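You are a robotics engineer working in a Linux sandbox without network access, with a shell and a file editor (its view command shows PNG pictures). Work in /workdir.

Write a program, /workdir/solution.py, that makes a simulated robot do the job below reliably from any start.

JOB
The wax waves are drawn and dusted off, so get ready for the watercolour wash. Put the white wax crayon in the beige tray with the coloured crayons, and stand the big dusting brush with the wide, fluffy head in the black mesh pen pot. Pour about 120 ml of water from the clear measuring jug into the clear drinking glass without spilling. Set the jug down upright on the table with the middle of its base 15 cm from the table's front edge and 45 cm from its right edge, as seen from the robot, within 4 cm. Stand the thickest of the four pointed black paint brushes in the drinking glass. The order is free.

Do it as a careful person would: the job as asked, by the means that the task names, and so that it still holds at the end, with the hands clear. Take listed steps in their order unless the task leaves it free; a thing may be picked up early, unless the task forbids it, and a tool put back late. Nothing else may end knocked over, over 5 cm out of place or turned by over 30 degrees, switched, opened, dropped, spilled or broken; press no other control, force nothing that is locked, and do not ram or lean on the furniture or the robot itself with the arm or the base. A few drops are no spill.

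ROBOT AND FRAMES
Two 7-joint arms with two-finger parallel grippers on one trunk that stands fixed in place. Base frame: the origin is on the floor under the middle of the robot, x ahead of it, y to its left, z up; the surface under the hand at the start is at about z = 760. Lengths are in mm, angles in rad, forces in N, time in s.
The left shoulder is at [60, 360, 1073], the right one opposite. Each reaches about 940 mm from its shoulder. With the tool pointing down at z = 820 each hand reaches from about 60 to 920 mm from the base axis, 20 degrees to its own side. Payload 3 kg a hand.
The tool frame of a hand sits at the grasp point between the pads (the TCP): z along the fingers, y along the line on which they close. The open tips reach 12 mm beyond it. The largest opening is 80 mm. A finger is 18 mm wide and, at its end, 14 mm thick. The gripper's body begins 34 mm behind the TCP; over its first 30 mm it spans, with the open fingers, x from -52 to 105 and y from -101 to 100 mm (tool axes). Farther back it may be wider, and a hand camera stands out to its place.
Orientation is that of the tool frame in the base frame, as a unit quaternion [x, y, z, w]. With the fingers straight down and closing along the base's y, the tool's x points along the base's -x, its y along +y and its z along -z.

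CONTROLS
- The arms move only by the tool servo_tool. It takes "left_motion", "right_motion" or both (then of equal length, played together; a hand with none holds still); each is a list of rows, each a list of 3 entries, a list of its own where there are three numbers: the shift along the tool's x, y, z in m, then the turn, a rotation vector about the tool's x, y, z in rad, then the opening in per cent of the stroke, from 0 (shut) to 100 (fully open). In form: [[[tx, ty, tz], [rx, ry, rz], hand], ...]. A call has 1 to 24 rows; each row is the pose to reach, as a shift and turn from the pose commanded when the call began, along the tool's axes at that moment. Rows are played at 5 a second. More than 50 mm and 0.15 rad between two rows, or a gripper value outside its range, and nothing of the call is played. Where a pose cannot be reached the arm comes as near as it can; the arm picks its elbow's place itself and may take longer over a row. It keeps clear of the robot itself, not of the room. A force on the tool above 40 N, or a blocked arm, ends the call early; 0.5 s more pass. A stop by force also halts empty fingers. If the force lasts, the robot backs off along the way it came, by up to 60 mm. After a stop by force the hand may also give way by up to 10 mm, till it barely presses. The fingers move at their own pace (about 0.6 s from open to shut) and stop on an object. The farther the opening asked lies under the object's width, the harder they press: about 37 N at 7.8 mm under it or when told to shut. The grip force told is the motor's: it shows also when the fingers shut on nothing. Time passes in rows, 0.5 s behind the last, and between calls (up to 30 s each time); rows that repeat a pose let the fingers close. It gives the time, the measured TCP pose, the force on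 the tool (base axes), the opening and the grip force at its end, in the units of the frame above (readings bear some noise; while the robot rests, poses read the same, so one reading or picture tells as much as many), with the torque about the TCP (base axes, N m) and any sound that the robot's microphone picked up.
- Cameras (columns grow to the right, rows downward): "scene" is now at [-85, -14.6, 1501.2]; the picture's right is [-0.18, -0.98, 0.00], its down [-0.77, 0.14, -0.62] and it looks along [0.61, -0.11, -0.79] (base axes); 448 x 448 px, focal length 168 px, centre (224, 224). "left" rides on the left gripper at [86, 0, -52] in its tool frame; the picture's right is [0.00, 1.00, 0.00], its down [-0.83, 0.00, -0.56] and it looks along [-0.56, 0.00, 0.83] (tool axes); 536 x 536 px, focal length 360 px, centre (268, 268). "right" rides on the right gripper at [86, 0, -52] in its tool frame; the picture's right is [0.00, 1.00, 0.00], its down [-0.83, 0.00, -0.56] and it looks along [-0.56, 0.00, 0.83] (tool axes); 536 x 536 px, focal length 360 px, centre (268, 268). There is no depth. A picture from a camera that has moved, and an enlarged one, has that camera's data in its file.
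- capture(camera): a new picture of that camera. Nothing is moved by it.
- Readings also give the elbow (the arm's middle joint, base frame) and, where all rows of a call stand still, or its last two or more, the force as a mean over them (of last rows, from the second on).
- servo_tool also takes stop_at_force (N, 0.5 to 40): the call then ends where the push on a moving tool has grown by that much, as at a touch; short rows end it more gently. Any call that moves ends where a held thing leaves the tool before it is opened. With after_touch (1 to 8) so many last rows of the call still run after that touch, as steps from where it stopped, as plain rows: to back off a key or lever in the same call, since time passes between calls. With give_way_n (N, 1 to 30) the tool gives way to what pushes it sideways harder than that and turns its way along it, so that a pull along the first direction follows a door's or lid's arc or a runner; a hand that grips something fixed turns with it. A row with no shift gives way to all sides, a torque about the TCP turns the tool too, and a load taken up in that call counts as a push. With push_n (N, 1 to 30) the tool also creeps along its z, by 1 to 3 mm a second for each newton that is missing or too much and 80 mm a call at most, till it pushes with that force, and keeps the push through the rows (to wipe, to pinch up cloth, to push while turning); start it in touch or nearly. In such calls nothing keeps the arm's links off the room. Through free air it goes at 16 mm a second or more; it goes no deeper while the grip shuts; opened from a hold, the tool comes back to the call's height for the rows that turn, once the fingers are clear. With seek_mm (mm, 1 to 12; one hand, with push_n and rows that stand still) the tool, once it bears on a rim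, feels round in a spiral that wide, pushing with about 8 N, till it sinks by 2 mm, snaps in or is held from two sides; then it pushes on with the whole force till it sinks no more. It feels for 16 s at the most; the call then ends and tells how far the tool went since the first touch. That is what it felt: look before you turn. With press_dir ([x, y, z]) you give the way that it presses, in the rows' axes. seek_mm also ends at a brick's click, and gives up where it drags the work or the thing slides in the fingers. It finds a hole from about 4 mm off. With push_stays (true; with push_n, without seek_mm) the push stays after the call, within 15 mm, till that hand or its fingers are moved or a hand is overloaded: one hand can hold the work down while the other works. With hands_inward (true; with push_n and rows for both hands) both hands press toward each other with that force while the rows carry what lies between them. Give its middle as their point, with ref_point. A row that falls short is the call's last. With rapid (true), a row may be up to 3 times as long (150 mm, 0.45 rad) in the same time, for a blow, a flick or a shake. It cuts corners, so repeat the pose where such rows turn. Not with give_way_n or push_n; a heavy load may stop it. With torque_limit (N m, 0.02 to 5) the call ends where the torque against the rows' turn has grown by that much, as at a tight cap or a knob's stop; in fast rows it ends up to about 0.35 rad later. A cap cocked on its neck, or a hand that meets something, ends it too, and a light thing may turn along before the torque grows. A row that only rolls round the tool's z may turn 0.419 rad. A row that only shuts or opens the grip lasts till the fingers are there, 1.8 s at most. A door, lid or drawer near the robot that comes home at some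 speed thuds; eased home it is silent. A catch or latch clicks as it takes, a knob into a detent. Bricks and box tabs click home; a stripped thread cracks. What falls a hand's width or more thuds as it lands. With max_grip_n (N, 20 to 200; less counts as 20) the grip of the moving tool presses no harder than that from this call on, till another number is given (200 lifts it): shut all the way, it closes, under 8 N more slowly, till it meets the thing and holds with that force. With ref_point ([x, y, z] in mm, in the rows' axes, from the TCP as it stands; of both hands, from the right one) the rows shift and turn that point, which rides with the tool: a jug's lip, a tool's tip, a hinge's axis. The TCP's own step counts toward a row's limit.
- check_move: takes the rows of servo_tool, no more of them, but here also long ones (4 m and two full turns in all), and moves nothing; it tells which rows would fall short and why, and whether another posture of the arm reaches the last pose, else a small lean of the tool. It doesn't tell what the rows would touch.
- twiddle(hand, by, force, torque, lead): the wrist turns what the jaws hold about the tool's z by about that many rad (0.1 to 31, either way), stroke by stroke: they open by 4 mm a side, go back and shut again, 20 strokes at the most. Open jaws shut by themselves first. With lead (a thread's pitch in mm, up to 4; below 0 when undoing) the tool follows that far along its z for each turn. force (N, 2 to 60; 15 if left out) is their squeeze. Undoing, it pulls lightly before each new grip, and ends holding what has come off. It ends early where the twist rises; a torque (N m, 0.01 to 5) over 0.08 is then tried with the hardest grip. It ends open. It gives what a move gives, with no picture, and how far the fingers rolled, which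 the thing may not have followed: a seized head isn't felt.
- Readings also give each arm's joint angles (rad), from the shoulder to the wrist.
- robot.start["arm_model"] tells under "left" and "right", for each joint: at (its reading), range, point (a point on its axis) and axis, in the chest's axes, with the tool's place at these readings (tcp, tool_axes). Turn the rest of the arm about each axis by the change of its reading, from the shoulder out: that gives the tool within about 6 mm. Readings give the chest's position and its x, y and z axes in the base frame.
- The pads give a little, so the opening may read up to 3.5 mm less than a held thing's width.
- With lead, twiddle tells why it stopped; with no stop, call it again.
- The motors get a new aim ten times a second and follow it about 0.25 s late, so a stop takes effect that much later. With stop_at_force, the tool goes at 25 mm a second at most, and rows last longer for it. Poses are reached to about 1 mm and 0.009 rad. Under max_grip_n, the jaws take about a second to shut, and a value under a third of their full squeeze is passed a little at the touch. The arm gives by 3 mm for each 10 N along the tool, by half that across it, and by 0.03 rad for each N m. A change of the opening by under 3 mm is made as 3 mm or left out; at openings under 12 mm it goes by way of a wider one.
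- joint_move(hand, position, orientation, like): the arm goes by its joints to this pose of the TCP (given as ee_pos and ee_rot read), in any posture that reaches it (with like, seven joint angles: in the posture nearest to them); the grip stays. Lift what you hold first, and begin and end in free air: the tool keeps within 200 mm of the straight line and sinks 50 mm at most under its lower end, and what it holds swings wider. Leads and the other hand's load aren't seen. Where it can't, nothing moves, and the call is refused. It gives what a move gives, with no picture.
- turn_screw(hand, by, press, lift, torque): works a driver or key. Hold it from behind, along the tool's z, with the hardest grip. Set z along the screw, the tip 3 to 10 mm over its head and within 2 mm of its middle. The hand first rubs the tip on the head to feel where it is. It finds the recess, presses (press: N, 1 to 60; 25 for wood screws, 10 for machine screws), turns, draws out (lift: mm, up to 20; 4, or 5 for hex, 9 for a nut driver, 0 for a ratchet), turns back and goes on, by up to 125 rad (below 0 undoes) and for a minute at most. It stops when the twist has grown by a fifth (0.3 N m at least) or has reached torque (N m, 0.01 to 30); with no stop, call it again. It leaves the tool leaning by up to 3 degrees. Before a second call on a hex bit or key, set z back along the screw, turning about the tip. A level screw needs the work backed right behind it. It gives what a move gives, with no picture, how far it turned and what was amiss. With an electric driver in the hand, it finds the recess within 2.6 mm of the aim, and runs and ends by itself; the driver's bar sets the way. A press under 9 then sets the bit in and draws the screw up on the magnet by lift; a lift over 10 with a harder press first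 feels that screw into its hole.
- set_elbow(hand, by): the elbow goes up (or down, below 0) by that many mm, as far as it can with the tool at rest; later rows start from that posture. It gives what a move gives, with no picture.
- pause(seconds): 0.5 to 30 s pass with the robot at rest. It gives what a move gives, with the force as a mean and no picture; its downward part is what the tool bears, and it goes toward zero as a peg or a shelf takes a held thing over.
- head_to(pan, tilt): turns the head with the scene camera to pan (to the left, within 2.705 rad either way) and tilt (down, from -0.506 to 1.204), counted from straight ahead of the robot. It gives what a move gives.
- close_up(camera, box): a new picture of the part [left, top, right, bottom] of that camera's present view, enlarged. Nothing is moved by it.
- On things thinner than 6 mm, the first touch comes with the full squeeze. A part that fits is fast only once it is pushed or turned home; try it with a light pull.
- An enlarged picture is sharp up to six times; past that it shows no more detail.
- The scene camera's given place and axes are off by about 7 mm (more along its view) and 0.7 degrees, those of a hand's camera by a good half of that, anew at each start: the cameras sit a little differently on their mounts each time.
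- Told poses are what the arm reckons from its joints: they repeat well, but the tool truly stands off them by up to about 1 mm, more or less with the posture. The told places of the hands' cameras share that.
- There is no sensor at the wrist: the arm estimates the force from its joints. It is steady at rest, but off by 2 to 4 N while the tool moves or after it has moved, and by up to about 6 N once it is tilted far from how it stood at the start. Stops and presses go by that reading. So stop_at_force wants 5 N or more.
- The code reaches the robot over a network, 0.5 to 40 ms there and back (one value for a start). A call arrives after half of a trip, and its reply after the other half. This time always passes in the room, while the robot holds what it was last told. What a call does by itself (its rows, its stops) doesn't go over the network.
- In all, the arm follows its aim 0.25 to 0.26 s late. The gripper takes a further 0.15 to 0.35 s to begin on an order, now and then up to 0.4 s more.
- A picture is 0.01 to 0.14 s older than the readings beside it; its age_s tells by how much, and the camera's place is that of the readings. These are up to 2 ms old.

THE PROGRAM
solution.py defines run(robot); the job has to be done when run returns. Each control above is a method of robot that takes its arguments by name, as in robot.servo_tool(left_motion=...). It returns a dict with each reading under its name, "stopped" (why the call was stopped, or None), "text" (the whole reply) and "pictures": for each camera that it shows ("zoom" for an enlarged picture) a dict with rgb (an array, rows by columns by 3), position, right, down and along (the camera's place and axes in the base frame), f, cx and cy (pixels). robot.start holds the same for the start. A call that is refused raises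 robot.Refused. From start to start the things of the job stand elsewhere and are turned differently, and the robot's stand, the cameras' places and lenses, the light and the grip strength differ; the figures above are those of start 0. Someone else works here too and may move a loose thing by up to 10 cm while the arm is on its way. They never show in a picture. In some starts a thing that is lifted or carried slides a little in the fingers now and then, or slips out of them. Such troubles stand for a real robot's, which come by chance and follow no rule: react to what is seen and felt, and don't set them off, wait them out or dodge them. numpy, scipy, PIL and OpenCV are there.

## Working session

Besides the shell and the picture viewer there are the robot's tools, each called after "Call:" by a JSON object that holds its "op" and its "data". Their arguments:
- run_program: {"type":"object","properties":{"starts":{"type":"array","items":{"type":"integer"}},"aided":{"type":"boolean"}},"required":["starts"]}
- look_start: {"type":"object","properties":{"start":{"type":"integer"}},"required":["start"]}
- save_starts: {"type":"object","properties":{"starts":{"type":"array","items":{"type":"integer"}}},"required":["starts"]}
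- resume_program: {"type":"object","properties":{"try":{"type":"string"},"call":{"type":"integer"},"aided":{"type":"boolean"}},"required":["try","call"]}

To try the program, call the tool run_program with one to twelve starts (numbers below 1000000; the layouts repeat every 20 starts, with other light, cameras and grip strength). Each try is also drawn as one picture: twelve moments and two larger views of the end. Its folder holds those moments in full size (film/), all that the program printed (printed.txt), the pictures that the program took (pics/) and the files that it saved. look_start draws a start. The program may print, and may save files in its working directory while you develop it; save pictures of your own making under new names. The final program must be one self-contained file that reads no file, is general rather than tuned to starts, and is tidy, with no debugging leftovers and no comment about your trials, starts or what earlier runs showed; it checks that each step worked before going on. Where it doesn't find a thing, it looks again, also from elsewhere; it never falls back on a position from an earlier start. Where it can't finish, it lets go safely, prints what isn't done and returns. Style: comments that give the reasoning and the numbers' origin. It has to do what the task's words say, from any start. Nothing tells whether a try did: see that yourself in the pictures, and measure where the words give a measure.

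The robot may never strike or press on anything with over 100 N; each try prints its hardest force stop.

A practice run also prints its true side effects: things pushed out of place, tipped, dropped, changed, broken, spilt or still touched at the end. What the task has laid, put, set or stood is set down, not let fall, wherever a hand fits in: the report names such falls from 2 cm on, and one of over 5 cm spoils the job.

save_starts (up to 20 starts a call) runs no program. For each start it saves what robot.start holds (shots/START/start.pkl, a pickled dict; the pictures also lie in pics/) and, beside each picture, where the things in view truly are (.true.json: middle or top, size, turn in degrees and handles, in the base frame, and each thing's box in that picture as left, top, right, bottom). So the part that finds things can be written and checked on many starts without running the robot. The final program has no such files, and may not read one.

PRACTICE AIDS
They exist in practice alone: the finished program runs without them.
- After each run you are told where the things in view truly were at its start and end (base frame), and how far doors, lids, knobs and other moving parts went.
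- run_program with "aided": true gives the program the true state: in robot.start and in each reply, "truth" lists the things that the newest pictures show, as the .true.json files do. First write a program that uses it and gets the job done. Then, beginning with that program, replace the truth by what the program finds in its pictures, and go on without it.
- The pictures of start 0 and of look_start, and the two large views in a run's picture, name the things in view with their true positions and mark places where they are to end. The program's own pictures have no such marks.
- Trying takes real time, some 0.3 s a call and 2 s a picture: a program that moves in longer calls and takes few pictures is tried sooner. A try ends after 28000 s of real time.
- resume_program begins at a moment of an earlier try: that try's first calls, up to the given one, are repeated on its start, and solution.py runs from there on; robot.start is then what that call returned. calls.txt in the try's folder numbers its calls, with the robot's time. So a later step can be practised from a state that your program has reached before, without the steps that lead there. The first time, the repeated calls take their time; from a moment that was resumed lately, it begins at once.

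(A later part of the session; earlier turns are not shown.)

```bash
cd /workdir; cat src/g_bench.py
```

```text
# ------------------------------------------------------------------ moving and looking about

TRAVEL_HEIGHT = 115.0  # hands and loads cross the table above the glass and the pot, wherever they are
LOW_CARRY = 30.0       # the jug keeps just over the flat clutter where it can, since a long fall would upset it
HOVER = 80.0           # the height of the last look before a hand goes down
BEARINGS = np.arange(0, 360, 15) * DEG
WITHIN_REACH = (200, -650), (960, 620)  # the least and the most x and y at which things are searched for

# Places of the hand cameras that cover the table's reachable part, each turned another
# way so that the errors of their mounts show: hand, camera position, bearing, elevation.
SURVEY = [("left", (470, 330, 1220), 180, 90), ("right", (470, -130, 1220), 180, 90),
          ("right", (450, -350, 1220), 140, 90), ("right", (435, -355, 1150), 100, 56),
          ("left", (490, 80, 1220), 215, 90), ("left", (470, 315, 1150), 90, 56),
          ("left", (560, 130, 1130), 180, 62)]


class Bench:
    """The robot, what it knows of the table, and the ways to move over it and look at it."""

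    def __init__(self, robot):
        self.robot = robot
        readings = dict(robot.start)
        self.left, self.right = Hand(robot, "left", readings), Hand(robot, "right", readings)
        self.left.other, self.right.other = self.right, self.left
        # In the order of the search: what is hardest to mistake claims its place first.
        self.things = [make_tray(), make_pot(), make_jug(), make_glass(),
                       make_duster(), make_paint_brush(), make_crayon()]
        self.tray, self.pot, self.jug, self.glass, self.duster, self.brush, self.crayon = self.things
        self.corner = None
        self.overview = []

    def known(self, but=()):
        """The things that have been seen and are not in a hand."""
        return [thing for thing in self.things
                if thing.pose is not None and thing not in (*but, self.left.load, self.right.load)]

    def obstacles(self, but=()):
        head_post = balls_along([-110, 0, TABLE], [-110, 0, 1500], 90)
        return np.vstack([head_post] + [balls_at(thing.pose, thing.balls) for thing in self.known(but)])

    # ---- moving

    def reach_cost(self, hand, paths):
        """For paths of a few tool poses each: a cost that grows near the arm's limits, infinite past them."""
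        paths = np.asarray(paths)
        joints, margin = hand.arm.solve(paths.reshape(-1, 4, 4))
        palm = balls_at(paths.reshape(-1, 4, 4), PALM_BALLS)
        room = np.minimum(gap(np.concatenate([hand.arm.forearm_balls(joints), palm], 1), hand.other.body()),
                          gap(palm, hand.arm.pedestal))
        margin, room = (values.reshape(len(paths), -1).min(1) for values in (margin, room))
        last_joint = joints[:, 6].reshape(len(paths), -1)
        wraps = np.abs(np.diff(last_joint, axis=1)).max(1, initial=0) > 2.5  # it would have to pass its stop
        cost = 4 * ramp(margin, 0.5, 0) ** 2 + 2 * ramp(room, 90, 25)
        return np.where((margin < 0.04) | (room < 25) | wraps, np.inf, cost)

    def room_cost(self, paths, balls, but=(), wanted=25.0):
        """The same for the room between the things on the table and balls that ride on the paths."""
        room = gap(balls_at(np.asarray(paths), balls), self.obstacles(but)).min(1)
        return np.where(room < 3, np.inf, 5 * ramp(room, wanted, 0) ** 2)

    def route(self, hand, goal, height):
        """Rows up to a height, across and down; and the poses of the way across."""
        start, shape, arm = hand.pose(), hand.shape(), hand.arm
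        (swing_a, yaw_a), (swing_b, yaw_b) = swing_and_yaw(start), swing_and_yaw(goal)
        last_joint_turn = arm.solve(goal[None])[0][0, 6] - hand.joints()[6]  # it cannot go all round
        yaw_b = nearest_turn(yaw_b, yaw_a + arm.bearing(goal) - arm.bearing(start) + arm.side * last_joint_turn)
        pivot = np.zeros(3) if hand.load is None else place(hand.held)  # a load turns on the spot
        a, b = (place(raised(pose, max(0, height - lowest(balls_at(pose, shape)))) @ frame(pivot))
                for pose in (start, goal))
        # A row may be 50 mm and 0.15 rad. A load goes slowly enough for water not to slosh.
        climb, step, spin = (36.0, 36.0, 0.12) if hand.load is None else (9.0, 20.0, 0.08)
        count = max(np.linalg.norm(b - a) / step, (np.linalg.norm(swing_b - swing_a) + abs(yaw_b - yaw_a)) / spin)
        over = [frame(a + (b - a) * share) @ turn(swing_a + (swing_b - swing_a) * share)
                @ turn((yaw_a + (yaw_b - yaw_a) * share) * Z) @ DOWN @ frame(-pivot)
                for share in (0, *eased(count))]
        over = [raised(pose, max(0, height - lowest(balls_at(pose, shape)))) for pose in over]
        return straight(start, over[0], climb) + over[1:] + straight(over[-1], goal, climb), np.array(over)

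    def wide_of_cups(self, way):
        """Whether balls on a low way would at most nudge a cup that someone has moved by the full 100 mm."""
        room = gap(way, self.obstacles([thing for thing in self.known() if thing.height() < 60]))
        return room.min() > min(70, room[0] - 6, room[-1] - 6)  # the way's ends are as near as they are

    def try_go(self, hand, goal, then=()):
        """Travel to a pose if there is a clear way, and the arm can go on from there. Tells whether it did."""
        distance, angle = apart(hand.pose(), goal)
        crossings = [(TRAVEL_HEIGHT + more, 20) for more in (0, 55, 110, 190)]  # heights, each with its clearance
        if hand.load is self.jug:
            crossings.insert(0, (LOW_CARRY, 10))
        if distance < 40 and angle < 15 * DEG:  # a small correction needs no climb
            crossings.insert(0, (0, 5))
        for height, clearance in crossings:
            rows, over = self.route(hand, goal, height)
            across, whole_way = balls_at(over, hand.shape()), balls_at(np.array(rows), hand.shape())
            to_things, to_arm = gap(whole_way, self.obstacles()), gap(whole_way, hand.other.body())
            # Up and down it may be tight, but hardly tighter than where the hand is now.
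            if (gap(across, self.obstacles()).min() > clearance and (height != LOW_CARRY or self.wide_of_cups(across))
                    and to_things.min() > min(3, to_things[0] - 6) and to_arm.min() > min(20, to_arm[0] - 2)
                    and hand.can_follow(rows, then)):
                hand.follow(rows)
                return True
        return False

    def go_to_best(self, hand, costs, paths):
        """Go to the start of the cheapest path that the arm can follow; its index, or None."""
        for index in np.argsort(costs)[:8]:
            if np.isfinite(costs[index]) and self.try_go(hand, paths[index][0], paths[index][1:]):
                return index
        return None

    def park(self, hand):
        """Go high up on its own side, elbow straight up as the planning takes it to be. Tells whether it moved."""
        home = frame([400, 560 * SIDE[hand.name], 1150]) @ turn(np.pi * Z) @ DOWN
        away = apart(hand.pose(), home)[0] > 20
        if away and not self.try_go(hand, home):
            hand.move(raised(hand.pose(), max(0, 270 - lowest(balls_at(hand.pose(), hand.shape())))))
        posture = hand.arm.solve(home[None])[0][0]
        if np.abs(hand.joints() - posture).max() > 0.4:
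            hand.readings.update(self.robot.joint_move(
                hand=hand.name, position=place(home).tolist(),
                orientation=Rotation.from_matrix(home[:3, :3]).as_quat().tolist(), like=posture.tolist()))
        return away

    def aim(self, hand, target, distances, elevations, dislike=lambda bearing: 0.0, also_see=(), keep_from=()):
        """Point a hand's camera at a target, from the first distance and elevation if it can.

        It keeps a free line of sight to the target and the points also_see, and stays away
        from where the other hand will be at the poses keep_from. Tells whether it got there.
        """
        options = list(itertools.product(distances, BEARINGS, np.array(elevations) * DEG))
        poses = np.array([looking_at(target, *option) for option in options])
        other = hand.other
        later = np.array([other.pose(), *keep_from])
        limbs = np.vstack([other.body(), *other.arm.forearm_balls(other.arm.solve(later)[0]),
                           *balls_at(later, PALM_BALLS)])
        balls = balls_at(poses, hand.shape())
        own = np.concatenate([balls, hand.arm.forearm_balls(hand.arm.solve(poses)[0])], 1)
        room = gap(own, np.vstack([limbs, *balls_at(later, other.shape()), self.obstacles()]))
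        no_screen = [thing for thing in self.known() if thing.height() < 60 or thing.distance(target) < 60]
        screens = np.vstack([limbs, hand.arm.pedestal, self.obstacles(no_screen)])
        hidden = 0
        for point in (target, *also_see):
            sight = np.linspace(place(poses @ CAMERA), point, 24, axis=1)
            hidden = hidden + ramp(gap(np.pad(sight, ((0, 0), (0, 0), (0, 1))), screens), 30, -25)
        costs = (self.reach_cost(hand, poses[:, None]) + 4 * hidden + 3 * ramp(room, 90, 35)
                 + np.where((room < 35) | (lowest(balls) < TRAVEL_HEIGHT), np.inf, 0)
                 + [dislike(bearing) + abs(distance - distances[0]) / 120 + abs(elevation / DEG - elevations[0]) / 15
                    for distance, bearing, elevation in options]
                 + [0.15 * apart(hand.pose(), pose)[1] for pose in poses])
        hand.set_opening(80)  # open fingers hide least
        return self.go_to_best(hand, costs, poses[:, None]) is not None

    # ---- looking

    def survey(self):
        """Look over the whole table. Each later survey looks from a little elsewhere."""
        hands, views, offset = {"left": self.left, "right": self.right}, [], 0
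        if self.overview:
            offset = np.random.default_rng().uniform(-30, 30, 3)
            for hand in hands.values():
                self.park(hand)
        for name, position, bearing, elevation in SURVEY:
            hands[name].set_opening(80)
            if self.try_go(hands[name], looking_at(np.array(position) + offset, 0, bearing * DEG, elevation * DEG)):
                views.append(hands[name].look())
        if len(views) < 3:
            raise Trouble("the cameras could not be brought over the table")
        self.overview = views
        if self.corner is None:
            calibrate([self.left.mount, self.right.mount], views, find_corner(views)[0])
            corner, match = find_corner(views)
            self.corner = corner if match > 0.5 else None

    def search_table(self, thing):
        """Find a thing in the last survey; a doubtful match gets a closer look."""
        low, last_seen = WITHIN_REACH[0] if self.corner is None else place(self.corner)[:2], thing.pose
        thing.pose, match = search(thing, self.overview, low, WITHIN_REACH[1], self.neighbours(thing), 20)
        if match >= thing.least_score or self.look_for(thing):
            return True
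        thing.pose = last_seen
        return False

    def neighbours(self, thing):
        """The things in whose place this one cannot be."""
        homes = {self.crayon: self.tray, self.duster: self.pot, self.brush: self.glass}
        return [other for other in self.known([thing, homes.get(thing)])
                if homes.get(other) is not thing and not (thing.fallen or other.fallen)]

    def spot(self, thing, views):
        """Find a thing again where it was, or as far away as it may have got."""
        same, same_match = settle(thing, views, thing.pose)
        around, leeway = place(thing.pose)[:2], thing.leeway()
        best, best_match = search(thing, views, around - leeway, around + leeway, self.neighbours(thing))
        # The farther it would have been moved, the more clearly the new place has to win.
        if best_match >= thing.least_score and best_match > same_match * (1.03 + thing.distance(place(best)) / 800):
            thing.pose = best
        elif same_match >= thing.least_score:
            thing.pose = same
        else:
            return False
        return True

    def has_moved(self, thing, view):
        before = place(thing.pose)
        return self.spot(thing, [view]) and thing.distance(before) > 14  # more than a view from the side errs

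    @staticmethod
    def confirm(thing, view, parts):
        """Whether these parts of a thing still show at its place, which is then refined."""
        if len(parts) < 4:  # a bare handle looks the same all along
            return False
        pose, match = settle(replace(thing, parts=parts), [view], thing.pose)
        if match >= thing.least_score:
            thing.pose = pose
        return match >= thing.least_score

    def hand_near(self, point):
        """The hand on that side of the table, with the other one out of its way."""
        hand = self.left if point[1] > -20 else self.right
        self.park(hand.other)
        return hand

    def look_for(self, thing, hand=None):
        """Look down at a thing's last place; if that shows nothing, look from one side, then from another."""
        target, views = place(thing.pose) * [1, 1, 0] + Z * (TABLE + 40), []
        hand = hand or self.hand_near(target)
        for distances, elevations in (((320, 380, 460), (85, 70, 55, 42)), ((320, 380, 460), (55, 42)),
                                      ((460, 380), (70, 55))):
            earlier = np.array([azimuth(place(view.told) - target) for view in views])
            if self.aim(hand, target, distances, elevations, lambda bearing: np.cos(bearing - earlier).sum()):
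                views.append(hand.look(target, thing.leeway() + 70))
                if self.spot(thing, views[-1:]) or (len(views) > 1 and self.spot(thing, views)):
                    return True
        return False

    def find(self, thing, needed=True):
        """Find a thing with empty hands: near its last place, or else anywhere on the table."""
        if not self.look_for(thing):
            self.survey()
            if not self.search_table(thing) and needed:
                raise Lost(f"the {thing.name} is nowhere to be seen")

    def bare_share(self, points):
        """How much of these places on the table the last survey shows to be bare."""
        on_table = points * [1, 1, 0] + Z * TABLE
        return float(part_score(Part("bare", on_table), self.overview, np.eye(4)[None], 2.0)[0])
```

```bash
cd /workdir; sed -n 225,530p src/h_jobs.py
```

```text
        raise Trouble(f"the {self.thing.name} could not be lined up")

    def set_down(self, hand, path, window=None):
        """Feel down along the path till the load bears on something, let go and draw the fingers back.

        Given a window, the other hand's camera makes sure that the load's home is still under it.
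        """
        way_back = [path[0]]

        def back_out(reason):
            for pose in way_back[::-1]:
                hand.move(pose, 8.0)
            raise Trouble(reason)

        for pose in (*path[1:-1], raised(path[-1], 10)):
            if hand.feel_toward(pose) > 5:
                back_out(f"the {self.thing.name} met something on its way down")
            way_back.append(pose)
        tips_free = tip_height(path[-1]) - 4  # they would drag on the table, or the tray's floor, as they open
        hand.feel_toward(raised(path[-1], -min(self.overtravel, tips_free)), 1.5)
        if window and self.bench.has_moved(self.home, hand.other.look(*window)):
            back_out(f"the {self.home.name} has been moved")
        self.release(hand)

    def release(self, hand):
        self.thing.pose, hand.load = hand.pose() @ hand.held, None
        hand.set_opening(min(80, hand.width + self.release_margin))
        hand.move(hand.pose() @ DRAW_BACK, 12.0)

    def bare_under(self, poses):
        """How much of the table is bare under the thing, at each of these poses."""
        outline = self.thing.balls[::1 + len(self.thing.balls) // 40, :3]
        return np.array([self.bench.bare_share(points) for points in carried(poses, outline)])

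    def site_costs(self, hand, poses):
        """Of resting places for the thing: on the bare table, with room to pick it up by the best grasp."""
        bench, thing, grasps = self.bench, self.thing, self.grasps()
        bare, least = self.bare_under(poses), min(grasp.cost for grasp in grasps)
        on_table = balls_at(poses, thing.balls)[..., 0].min(1) > place(bench.corner)[0] + 15
        tools = [poses[:, None] @ inverse(grasp.held) for grasp in grasps if grasp.cost == least]
        again = np.min([bench.reach_cost(hand, tool) + bench.room_cost(tool, hand_balls(80), [thing])
                        for tool in tools], 0)
        return (bench.room_cost(poses[:, None], thing.balls, [thing], 60) + 2 * np.minimum(again, 10)
                + np.where(on_table & (bare > 0.7), 10 * (1 - bare), np.inf))

    def free_places(self, hand, held):
        """Deliveries to free places, the nearer the better."""
        now = hand.pose() @ held if hand.load else self.thing.pose
        front = place(self.bench.corner)[0]
        poses = np.array([self.thing.resting(front + depth, now[1, 3] + aside, azimuth(now[:3, 0]) + yaw * DEG)
                          for depth in (70, 140, 210) for aside in range(-300, 301, 75) for yaw in range(0, 360, 60)])
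        paths = np.stack([raised(poses, TRAVEL_HEIGHT), poses], 1) @ inverse(held)
        far = np.linalg.norm(place(poses) - place(now), axis=1) / 300
        return self.path_costs(hand, held, paths) + self.site_costs(hand, poses) + far, paths

    def put_aside(self, hand):
        """Onto a free place, or else back where it was taken."""
        self.bench.park(hand.other)
        costs, paths = self.free_places(hand, hand.held)
        index = self.bench.go_to_best(hand, costs, paths)
        if index is None:
            if self.bench.try_go(hand, raised(self.taken_at, HOVER)):
                self.set_down(hand, [hand.pose(), self.taken_at])
                self.thing.fallen = True  # it may lie on something again
            raise Trouble(f"there is no free place for the {self.thing.name}")
        self.set_down(hand, paths[index])

    def let_go(self, hand):
        """The last resort: lower the load onto whatever is under it."""
        hand.feel_toward(self.thing.resting_under(hand.pose() @ hand.held) @ inverse(hand.held))
        self.thing.fallen = True
        self.release(hand)

    def in_hand(self):
        return next((hand for hand in self.hands if hand.load is self.thing), None)

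    def bring_within_reach(self):
        """Move a hemmed-in thing to a freer place, by whatever grasp fits. Tells whether there was one."""
        hand = self.pick_up(self.free_places)
        if hand is not None:
            self.put_aside(hand)
        return hand is not None

    def find_fallen(self):
        self.bench.find(self.thing)

    def holder(self):
        """The hand that has the thing, which is picked up if need be."""
        if self.thing.fallen:
            self.find_fallen()
        hand = self.in_hand() or self.pick_up(self.deliveries)
        if hand is None and self.bring_within_reach():
            hand = self.pick_up(self.deliveries)
        if hand is None:
            self.bench.find(self.thing)
            raise Trouble(f"no hand can get at the {self.thing.name}")
        return hand


class StickJob(Job):
    """Pinch a long thin thing off the table."""
    stations = ()     # places to grip along the stick, the best first
    surface = 0.0     # how far over the table it may lie
    best_pitch = 0.0  # degrees, of the hand along the stick
    pitches = (0, -15, 15, -25, 25, -35, 35, -45, 45)
    # Degrees off square to the stick, the opening, and the side to which the fingers keep in a tight spot.
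    ways_down = ((0, 50, 0), (-17, 50, 0), (17, 50, 0), (0, 28, 0), (0, 28, -1), (0, 28, 1))

    def grasps(self):
        """Pinches with the hand pitched along the stick; one set askew turns the stick as it shuts."""
        pose, found = self.thing.pose, []
        slope = -np.arcsin(pose[2, 0]) if abs(pose[2, 0]) > 0.5 else 0.0  # counts only where it stands in a cup
        along = turn(azimuth(pose[:3, 0]) * Z) @ turn(slope * Y)
        for station, pitch, flip in itertools.product(self.stations, self.pitches, (0, np.pi)):
            point, lift = carried(pose, X[None] * station)[0], carried(self.thing.perch, X[None] * station)[0, 2]
            square = frame(point) @ along @ turn(pitch * DEG * Y) @ turn(flip * Z) @ DOWN
            tips_clear = self.surface + max(0, lift - 2) + 1.2  # a little more than the arm errs
            square = square @ frame(-Z * max(2, tips_clear - tip_height(square)) / np.cos(pitch * DEG))
            fits = gap(balls_at(square, PALM_BALLS), balls_at(pose, self.thing.balls)) > 0
            cost = abs(station - self.stations[0]) / 20 + abs(pitch - self.best_pitch) / 25 if fits else np.inf
            radius = self.thing.radius(station)
            for skew, opening, side in self.ways_down:
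                aside = side * (opening / 2 - radius - 3.5) * Y  # one finger passes 3.5 mm from the stick
                found.append(Grasp(frame(point) @ turn(skew * DEG * Z) @ frame(-point) @ square @ frame(aside),
                                   inverse(square) @ pose, 2 * radius, opening,
                                   cost + abs(skew) / 15 + (50 - opening) / 25 + 1.5 * abs(side)))
        return found

    def side_views(self):
        """A picture from either side of the stick, which together tell its height and slope; or none."""
        middle, yaw = place(self.thing.pose), azimuth(self.thing.pose[:3, 0])
        hand = self.bench.hand_near(middle)
        views = [hand.look(middle, 160) for side in (1, -1) if self.bench.aim(
            hand, middle, (320, 380, 460), (65, 78, 52), lambda bearing: 3 * side * np.sin(bearing - yaw))]
        return views if len(views) == 2 and apart(views[0].told, views[1].told)[0] > 120 else []

    def find_fallen(self):
        """It may have come to lie aslant on something else."""
        self.bench.find(self.thing)
        views = self.side_views()
        if views:
            fit_perch(self.thing, views)

    def just_moved(self, hand):
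        """Moved lengthwise, a stick would still fill the fingers, and only a picture tells."""
        slides = np.arange(-110, 111, 2)
        scores = score(self.thing.parts, [hand.look()], np.array([self.thing.pose @ frame(s * X) for s in slides]), 1.5)
        return scores[np.abs(slides) < 15].max() < 0.85 * scores.max()


class CrayonJob(StickJob):
    """Lay the crayon flat in the tray, beside the coloured ones."""
    title = "put the white crayon in the tray"
    stations = (-2, -14, 10, -26, 22)
    ways_down = (*StickJob.ways_down, (-35, 50, 0), (35, 50, 0))
    surface, feel_under = 4.0, 11.0  # it lies on a mat with paper, or lower on the bare table
    release_margin = 12.0            # the fingers open inside the tray
    slides = np.linspace(-27, 27, 31)
    print_as_taken = None

    def watch(self, hand, path, shun):
        """The other hand's camera only has to see the tray."""
        corners = carried(self.home.pose, np.array([[-50, 0, 10], [50, 0, 10]]))
        aimed = self.bench.aim(hand.other, place(self.home.pose), (430, 520, 620), (45, 32, 60), shun, corners, path)
        return (place(self.home.pose), 210) if aimed else None

    @staticmethod
    def wrapper_print(view, poses):
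        """The print on the crayon's upper side, freed of light and shade, if it lay at each of these poses."""
        top = np.array([[x, y, 0] for y in np.linspace(-2.4, 2.4, 5) for x in range(-40, 32)])
        tones = np.log1p(sample(view.map("tone", 2), view.project(carried(poses, top) + 3.5 * Z)[0]))
        return unit(np.tanh(8 * (tones - cv2.blur(tones, (7, 1)))))

    def take(self, hand, grasp):
        super().take(hand, grasp)
        self.print_as_taken = self.wrapper_print(hand.look(), (hand.pose() @ hand.held)[None])[0]

    def measure_hold(self, hand, view, near=None):
        """The hand hides the crayon from the side, but its own camera sees whether the wrapper's print has moved."""
        poses, weights = self.possible_holds(hand, self.taken_as, range(-30, 31), self.slides)
        alike = self.wrapper_print(hand.look(), poses) @ self.print_as_taken * weights
        if alike.max() > 0.45:
            hand.held = inverse(hand.pose()) @ poses[alike.argmax()]
        return True  # another look would show the same, and the tray has 13 mm to spare

    def deliveries(self, hand, held):
        """Across the tray's empty half (83 x 97 mm), slantwise so that the 88 mm crayon has room."""
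        slants = [sign * slant for slant in (52, 128, 35, 145, 68, 112) for sign in (1, -1)]
        poses = np.array([self.home.pose @ frame([29, 0, 6.2]) @ turn(slant * DEG * Z) for slant in slants])
        paths = np.stack([raised(poses, HOVER), raised(poses, 30), poses], 1) @ inverse(held)
        return self.path_costs(hand, held, paths, [self.home]) + np.repeat([0, 1, 1], 4), paths

    def in_tray(self):
        ends = carried(inverse(self.home.pose) @ self.thing.pose, np.outer([-42, 42], X))
        return (np.abs(ends) < [73, 50, 20]).all()

    def run(self):
        bench = self.bench
        if self.thing.fallen and self.in_tray():
            self.find_fallen()
            if self.in_tray() and self.pick_up(self.deliveries) is None:  # it lies where no finger fits
                return
        hand = self.holder()
        _, path, window = self.line_up(hand, self.deliveries, self.watch, self.home)
        self.set_down(hand, path, window)
        hand.set_opening(80)
        hand.move(raised(hand.pose(), 70))
        view = hand.look()
        bench.spot(self.home, [view, hand.other.look(*window)])
        if not bench.spot(self.thing, [view]):
            bench.find(self.thing)
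        if not self.in_tray():
            raise Trouble("the crayon does not lie inside the tray")


class BrushJob(StickJob):
    """Stand a brush in a cup, leaning away from the hand, so that it tips only a little onto the rim."""
    lean = 22 * DEG       # at rest on the rim it leans by about 35 degrees
    foot = 0.0            # the end that goes down, along the brush
    least_standing = 0.0  # a match under this is not the brush in its cup

    def standing(self, bearing, lean, offset, height):
        """The brush leaning toward a bearing, its foot that far along the bearing from the cup's middle."""
        return (frame(place(self.home.pose) + heading(bearing) * offset + Z * height) @ turn(bearing * Z)
                @ turn((lean - np.pi / 2) * Y) @ turn(np.pi * (self.foot > 0) * Z) @ frame(-self.foot * X))

    def deliveries(self, hand, held):
        (floor, _), (rim, _) = self.home.profile
        seat = 16 - (rim - floor) * np.tan(self.lean)  # leaves over 10 mm both at the foot and at the rim
        poses = np.array([[self.standing(bearing, self.lean, offset, height)
                           for offset, height in ((0, rim + 35), (0, rim - 8), (seat, floor))] for bearing in BEARINGS])
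        paths = poses @ inverse(held)
        costs = self.path_costs(hand, held, paths) + 1.5 * np.cos(BEARINGS - self.toward_watcher(hand)) ** 2
        for later in {self.bench.brush, self.bench.glass} & set(self.bench.known([self.thing, self.home])):
            way = place(later.pose) - place(self.home.pose)  # do not lean over where a hand has yet to work
            costs += 5 * ramp(np.cos(BEARINGS - azimuth(way)), -0.1, 1) * ramp(np.linalg.norm(way), 420, 200)
        return costs, paths

    def seen_standing(self, views):
        """Whether the brush leans in the cup, foot on its floor and shaft on its rim."""
        (floor, _), (rim, radius) = self.home.profile
        self.bench.spot(self.home, views)
        parts = [part for part in self.thing.parts  # the cup veils the rest, and water displaces it
                 if abs(part.points[:, 0].mean() - self.foot) > rim]
        poses = np.array([self.standing(bearing, lean, radius - 8 - (rim - floor) * np.tan(lean), floor)
                          for bearing in np.arange(0, 360, 3) * DEG for lean in np.arange(18, 43, 2) * DEG])
        pose, match = best_fit(parts, views, poses, 6, (1.5, 3, 3), (0, 2 * DEG, 2 * DEG))
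        if match < self.least_standing:
            return False
        self.thing.pose = pose
        return True

    def stands(self):
        """Look down at the cup for the brush, from three sides if need be."""
        bench, target = self.bench, place(self.home.pose) + 100 * Z
        bench.park(bench.right)
        behind = azimuth(target - place(self.thing.pose))  # from the side that it leans to, it would show end-on
        return any(bench.aim(bench.left, target, (380, 450), (60, 75, 45), lambda bearing: -3 * np.cos(bearing - side))
                   and self.seen_standing([bench.left.look(target, 180)])
                   for side in behind + np.array([0, 100, -100]) * DEG)

    def take_from_cup(self):
        """Tells whether a grasp fits."""
        views = self.side_views()
        hand, index = self.approach(self.deliveries) if views and self.seen_standing(views) else (None, None)
        if hand is not None:
            self.take(hand, self.grasps()[index])
        return hand is not None

    def run(self):
        fell_in = self.thing.fallen and self.thing.distance(place(self.home.pose)) < 60 and self.stands()
        if fell_in and not self.take_from_cup():  # it is to be set down there, not dropped
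            return
        hand = self.holder()
        _, path, window = self.line_up(hand, self.deliveries, self.watch, self.home)
        self.set_down(hand, path, window)
        hand.move(raised(hand.pose(), 110))
        if not (self.seen_standing([hand.other.look(*window)]) or self.stands()):
            self.thing.fallen = True
            raise Trouble(f"the {self.thing.name} did not stay in the {self.home.name}")


class DusterJob(BrushJob):
    """Handle down, since the head is to stay dry and fluffy; held by the ferrule."""
    title = "stand the dusting brush in the pen pot"
    foot, stations, least_standing = -99.0, (38, 48, 14, -15, -45), 0.52
    best_pitch = 25.0  # then the hand points down at 43 degrees over the cup


class PaintBrushJob(BrushJob):
    """Bristles down, in the water; held by the handle, high enough to keep the fingers over the rim."""
    title = "stand the thick paint brush in the glass"
    foot, stations, least_standing = 113.0, (-20, -5, -35, -50, -65, 10, 40, 65), 0.72
    best_pitch = -25.0


# One finger inside the wall, one outside the handle: the jug cannot nod in this grip as it tilts.
# It is as deep as leaves 2 mm between the gripper's body and the rim.
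HANDLE_GRIPS = np.array([frame([79, 0, 113]) @ turn(side * np.pi / 2 * Z) @ DOWN for side in (1, -1)])


class JugShift(Job):
    """Where no hand can get at its handle, the jug is first drawn along the table by its rim."""
    first_lift = 4.0  # with the leading edge of its base off the table, it cannot tip over that edge

    def __init__(self, jug_job):
```

```bash
cd /workdir; cat src/c_things.py; cat dev/water2.py; cat runs/039_start299/printed.txt; ls runs/039_start299/pics | tail -40
```

```text
# ------------------------------------------------------------------ the things

@dataclass(eq=False)
class Thing:
    """A vessel has its origin under its base; a stick at its middle, with x toward its head."""
    name: str
    parts: list
    balls: np.ndarray        # its bulk, to keep clear of
    yaw_steps: int           # turns to try in a search; 1 for a round thing
    least_score: float       # a match under this is something else
    rest: np.ndarray = field(default_factory=frame)  # how it lies on the table
    profile: tuple = ()      # places along its axis, with the radius there (inside, of a cup)
    pose: np.ndarray = None  # where it was last seen
    fallen: bool = False     # it was dropped or knocked, and may lie anyhow
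    perch: np.ndarray = field(default_factory=frame)  # how something under it lifts and tilts it

    def resting(self, x, y, yaw):
        return frame([x, y, TABLE]) @ turn(yaw * Z) @ self.rest @ self.perch

    def resting_under(self, pose):
        return self.resting(*place(pose)[:2], azimuth(pose[:3, 0]))

    def leeway(self):
        """How far from its last place it may be: someone moves things by up to 100 mm, and what falls rolls on."""
        return 260 if self.fallen else 130

    def height(self):
        """Of its top over the table, as it stands now."""
        return (balls_at(self.pose, self.balls) @ [0, 0, 1, 1]).max() - TABLE

    def distance(self, point):
        """Of its middle from a point, as seen from above."""
        return np.linalg.norm((place(self.pose) - point)[:2])

    def shift(self, pose_a, pose_b):
        """How far any part of it moves from one pose to the other."""
        return np.linalg.norm(carried(pose_a, self.balls[:, :3]) - carried(pose_b, self.balls[:, :3]), axis=1).max()

    def radius(self, along):
        return np.interp(along, *np.transpose(self.profile))

    def coincides(self, pose, other):
        """Whether most of this thing, at that pose, would lie in the other's place."""
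        taken = cv2.convexHull(balls_at(other.pose, other.balls)[:, :2].astype(np.float32))
        points = balls_at(pose, self.balls)[::1 + len(self.balls) // 24, :2]
        return np.mean([cv2.pointPolygonTest(taken, tuple(map(float, p)), True) > -8 for p in points]) > 0.5


def wall_balls(base_radius, rim_radius, height):
    return np.array([[*(heading(a) * (np.interp(z, [0, height], [base_radius, rim_radius]) - 4) + Z * z), 5]
                     for z in np.linspace(5, height - 4, int(height / 12)) for a in np.arange(0, 360, 12) * DEG])


def stick(name, profile, parts, yaw_steps, least_score, rest):
    along = np.arange(profile[0][0], profile[-1][0], 5.0)
    balls = np.column_stack([np.outer(along, X), np.interp(along, *np.transpose(profile))])
    return Thing(name, [replace(part, spin=0) for part in parts], balls, yaw_steps, least_score, rest, profile)


def across(profile, places, weight=1.0):
    """Short edges across the top of a stick, where its colour changes."""
    radii = np.interp(places, *np.transpose(profile))
    return lines([([s, -0.6 * r, 0.8 * r], [s, 0.6 * r, 0.8 * r]) for s, r in zip(places, radii)], 2.0, weight)


def make_glass():
    parts = [ring(38.7, 91.5, 1.5), ring(33, 12), *flanks([(0, 35.5), (92, 39.5)], 15, 85, Z, 0.3)]
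    return Thing("glass", parts, wall_balls(36, 40, 92), 1, 0.45, profile=((12, 33), (92, 37)))


def make_pot():
    parts = [ring(40.5, 97, 1.5), ring(37.5, 97), ring(39, 3), *flanks([(0, 39.5), (98, 39.5)], 15, 85, Z, 0.3),
             Part("black", ring(39, 97).points, weight=0.5), patch("black", (-20, 0, 20), (-20, 0, 20), 4, 0.5)]
    return Thing("pen pot", parts, wall_balls(40, 41, 98), 1, 0.58, profile=((4, 38), (98, 37.5)))


JUG_LIP = np.array([-72.0, 0, 145])  # the jug's x points to its handle


def make_jug():
    def rim(angles):
        return np.interp(np.abs(angles - np.pi), np.array([0, 6, 20, 32]) * DEG, [71, 69.5, 61.5, 59])

    handle = lines([([63, y, 136], [92, y, 136]) for y in (-11, 11)] + [([100, -8, 122], [100, 8, 122])])
    parts = [ring(rim, 144.5, 3, 72), handle, *flanks([(0, 51), (145, 59.5)], 15, 125, Z, 0.4)]
    balls = np.vstack([wall_balls(51, 60, 145), balls_along([65, 0, 132], [92, 0, 130], 13),
                       balls_along([93, 0, 125], [93, 0, 38], 13), [[-65, 0, 139, 8]]])
    return Thing("jug", parts, balls, 60, 0.45)


def make_tray():
    corners = [[74 * a, 51.5 * b, 18] for a, b in ((1, 1), (1, -1), (-1, -1), (-1, 1))]
    body = (-14, -7, 0, 7, 14)  # the coloured crayons lie side by side in the half toward -x
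    sides = list(zip(corners, corners[1:] + corners[:1]))
    parts = [*(lines([ends], 8.0, 0.7) for ends in sides),
             patch("green", (-18,), body, 8, 0.2), patch("blue", (-29.5,), body, 8, 0.2),
             patch("warm", (-41, -52.5, -64), body, 8), patch("not black", (10, 35, 60), (-30, 0, 30), 2, 0.5)]
    balls = np.vstack([*(balls_along(*np.subtract(ends, drop * Z), 2, 5) for ends in sides for drop in (5, 12)),
                       *(balls_along([x, -42, 6], [x, 42, 6], 4.5, 7) for x in np.linspace(-18, -64, 5))])
    return Thing("tray", parts, balls, 72, 0.68)


def make_crayon():
    """White on white paper: it is known by the two black bands on its wrapper."""
    profile = ((-44, 4.2), (33, 4.2), (44, 1.5))
    top = (-2.4, -0.8, 0.8, 2.4)
    back, front = (-35, -33, -28, -26), (14, 16, 21, 23)
    parts = [contrast((-42, -41, -40, -39), back, top, 3), contrast((-22, -21, -20, -19), back, top, 3),
             contrast((7, 8, 9, 10), front, top, 3), contrast((28, 30, 32, 34), front, top, 3),
             patch("white", (-41, -20, -12, 2, 9, 30, 34), (-2, 2), 3, 2), patch("grey", range(-40, 41, 5), (0,), 3, 2),
             *(patch("not busy", range(-40, 41, 10), (side,), -3) for side in (-16, 16)),
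             *flanks(profile, -42, 34), across(profile, [-36, -29, 12.5, 19.5])]
    return stick("white crayon", profile, parts, 60, 0.83, frame(Z * 7))


def make_duster():
    profile = ((-100, 3.2), (-50, 7.3), (-20, 9.6), (0, 10), (24, 8.4), (60, 7), (90, 17), (102, 6))
    parts = [patch("warm", (67, 74), (-4, 4), 4), patch("warm", (82, 90), (-10, 0, 10)),
             patch("white", (36, 42, 48, 54), (-2, 2), 5), patch("black", range(-90, 20, 10), weight=1.5),
             *flanks(profile, -95, 20), *flanks(profile, 26, 85), across(profile, [24, 60], 0.3)]
    return stick("dusting brush", profile, parts, 90, 0.76, frame(Z * 10) @ turn(-3 * DEG * Y))


def make_paint_brush():
    """Only the thickest of the pointed brushes fills this outline: 12 mm wide, with a 34 mm head."""
    profile = ((-116, 2), (-50, 4.8), (-10, 5.9), (35, 5.5), (78, 4.3), (92, 5.9), (114, 0.5))
    parts = [patch("warm", (83, 93, 104)), patch("warm", (89, 96), (-3.5, 3.5)),
             patch("white", (47, 55, 63, 71), (0,), 4), patch("black", range(-90, 30, 10), weight=1.5),
             patch("not warm", (80, 90, 100), (-11, 11)),
             *flanks(profile, -105, 28), *flanks(profile, 36, 98), across(profile, [35, 78], 0.3)]
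    return stick("thick paint brush", profile, parts, 120, 0.78, frame(Z * 6))
"""final builds: the last sharp close-up of the glass, with the glass fitted anew and ticks for 100/120/140 ml"""
from ev import *
import json
GL={280:(434,66),281:(388,224),282:(354,86),283:(477,-46),284:(261,-115),285:(481,-13),286:(491,-71),287:(443,85),288:(432,-79),289:(411,65),290:(543,170),291:(483,-29),292:(449,116),293:(445,-42)}
GL.update(eval(sys.argv[2]) if len(sys.argv)>2 else {})
ims=[]
for d in sorted(glob.glob(f'/workdir/runs/{sys.argv[1]}_*')):
    s=int(d.split('start')[-1]); js=[(f,json.load(open(f))) for f in sorted(glob.glob(d+'/pics/*zoom.json'))]
    f,j=[x for x in js if x[1]['f']>1100][-1]; j={k:np.array(x) for k,x in j.items()}; j['rgb']=cv2.imread(f[:-4]+'png')[:,:,::-1]
    v=View(j,np.ones(3),np.zeros(6),np.array([[0,0,5000,1.]])); g=TH('glass'); g.pose=fit(g.parts,[v],g.resting(*GL[s],0),(3,3,3),(0,0,0))[0]
    l=calm_level(g,v,None); print(s,l and round(volume_at(g,l)))
    im=np.ascontiguousarray((255*(v.rgb/255)**.7).astype('u1')[:,:,::-1]); a0=azimuth(place(v.told)-place(g.pose)); ls=np.arange(12,80,.1)
    for ml,c in ((100,(255,128,0)),(120,(0,255,0)),(140,(0,0,255))):
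        z=np.interp(ml,[volume_at(g,x) for x in ls],ls)
        for a in (-90,-30,0,30,90,180):
            p=v.project((place(g.pose)+heading(a0+a*DEG)*g.radius(z)+Z*z)[None])[0][0]; cv2.circle(im,tuple(int(round(x)) for x in p),3,c,-1)
    im=cv2.resize(im[::-1,::-1],(320,320),interpolation=cv2.INTER_AREA); cv2.putText(im,str(s),(5,20),0,.7,(0,255,255),2); ims.append(im)
mont(ims,5)
Trouble: the dusting brush slipped out of the fingers.
Trouble: the right arm was stopped: stopped in row 1 (left hand): the held thing left the tool; the commanded pose is now the measured one.
The glass holds about 123 ml.
The jug stands 152 mm from the front edge and 450 mm from the right one.
The jug stands 152 mm from the front edge and 450 mm from the right one.
All done.
161_zoom.json
161_zoom.png
164_zoom.json
164_zoom.png
166_zoom.json
166_zoom.png
168_zoom.json
168_zoom.png
170_zoom.json
170_zoom.png
172_zoom.json
172_zoom.png
174_zoom.json
174_zoom.png
177_zoom.json
177_zoom.png
179_zoom.json
179_zoom.png
181_zoom.json
181_zoom.png
182_zoom.json
182_zoom.png
193_zoom.json
193_zoom.png
202_zoom.json
202_zoom.png
210_right.json
210_right.png
211_left.json
211_left.png
217_left.json
217_left.png
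226_zoom.json
226_zoom.png
231_zoom.json
231_zoom.png
235_zoom.json
235_zoom.png
243_zoom.json
243_zoom.png
```

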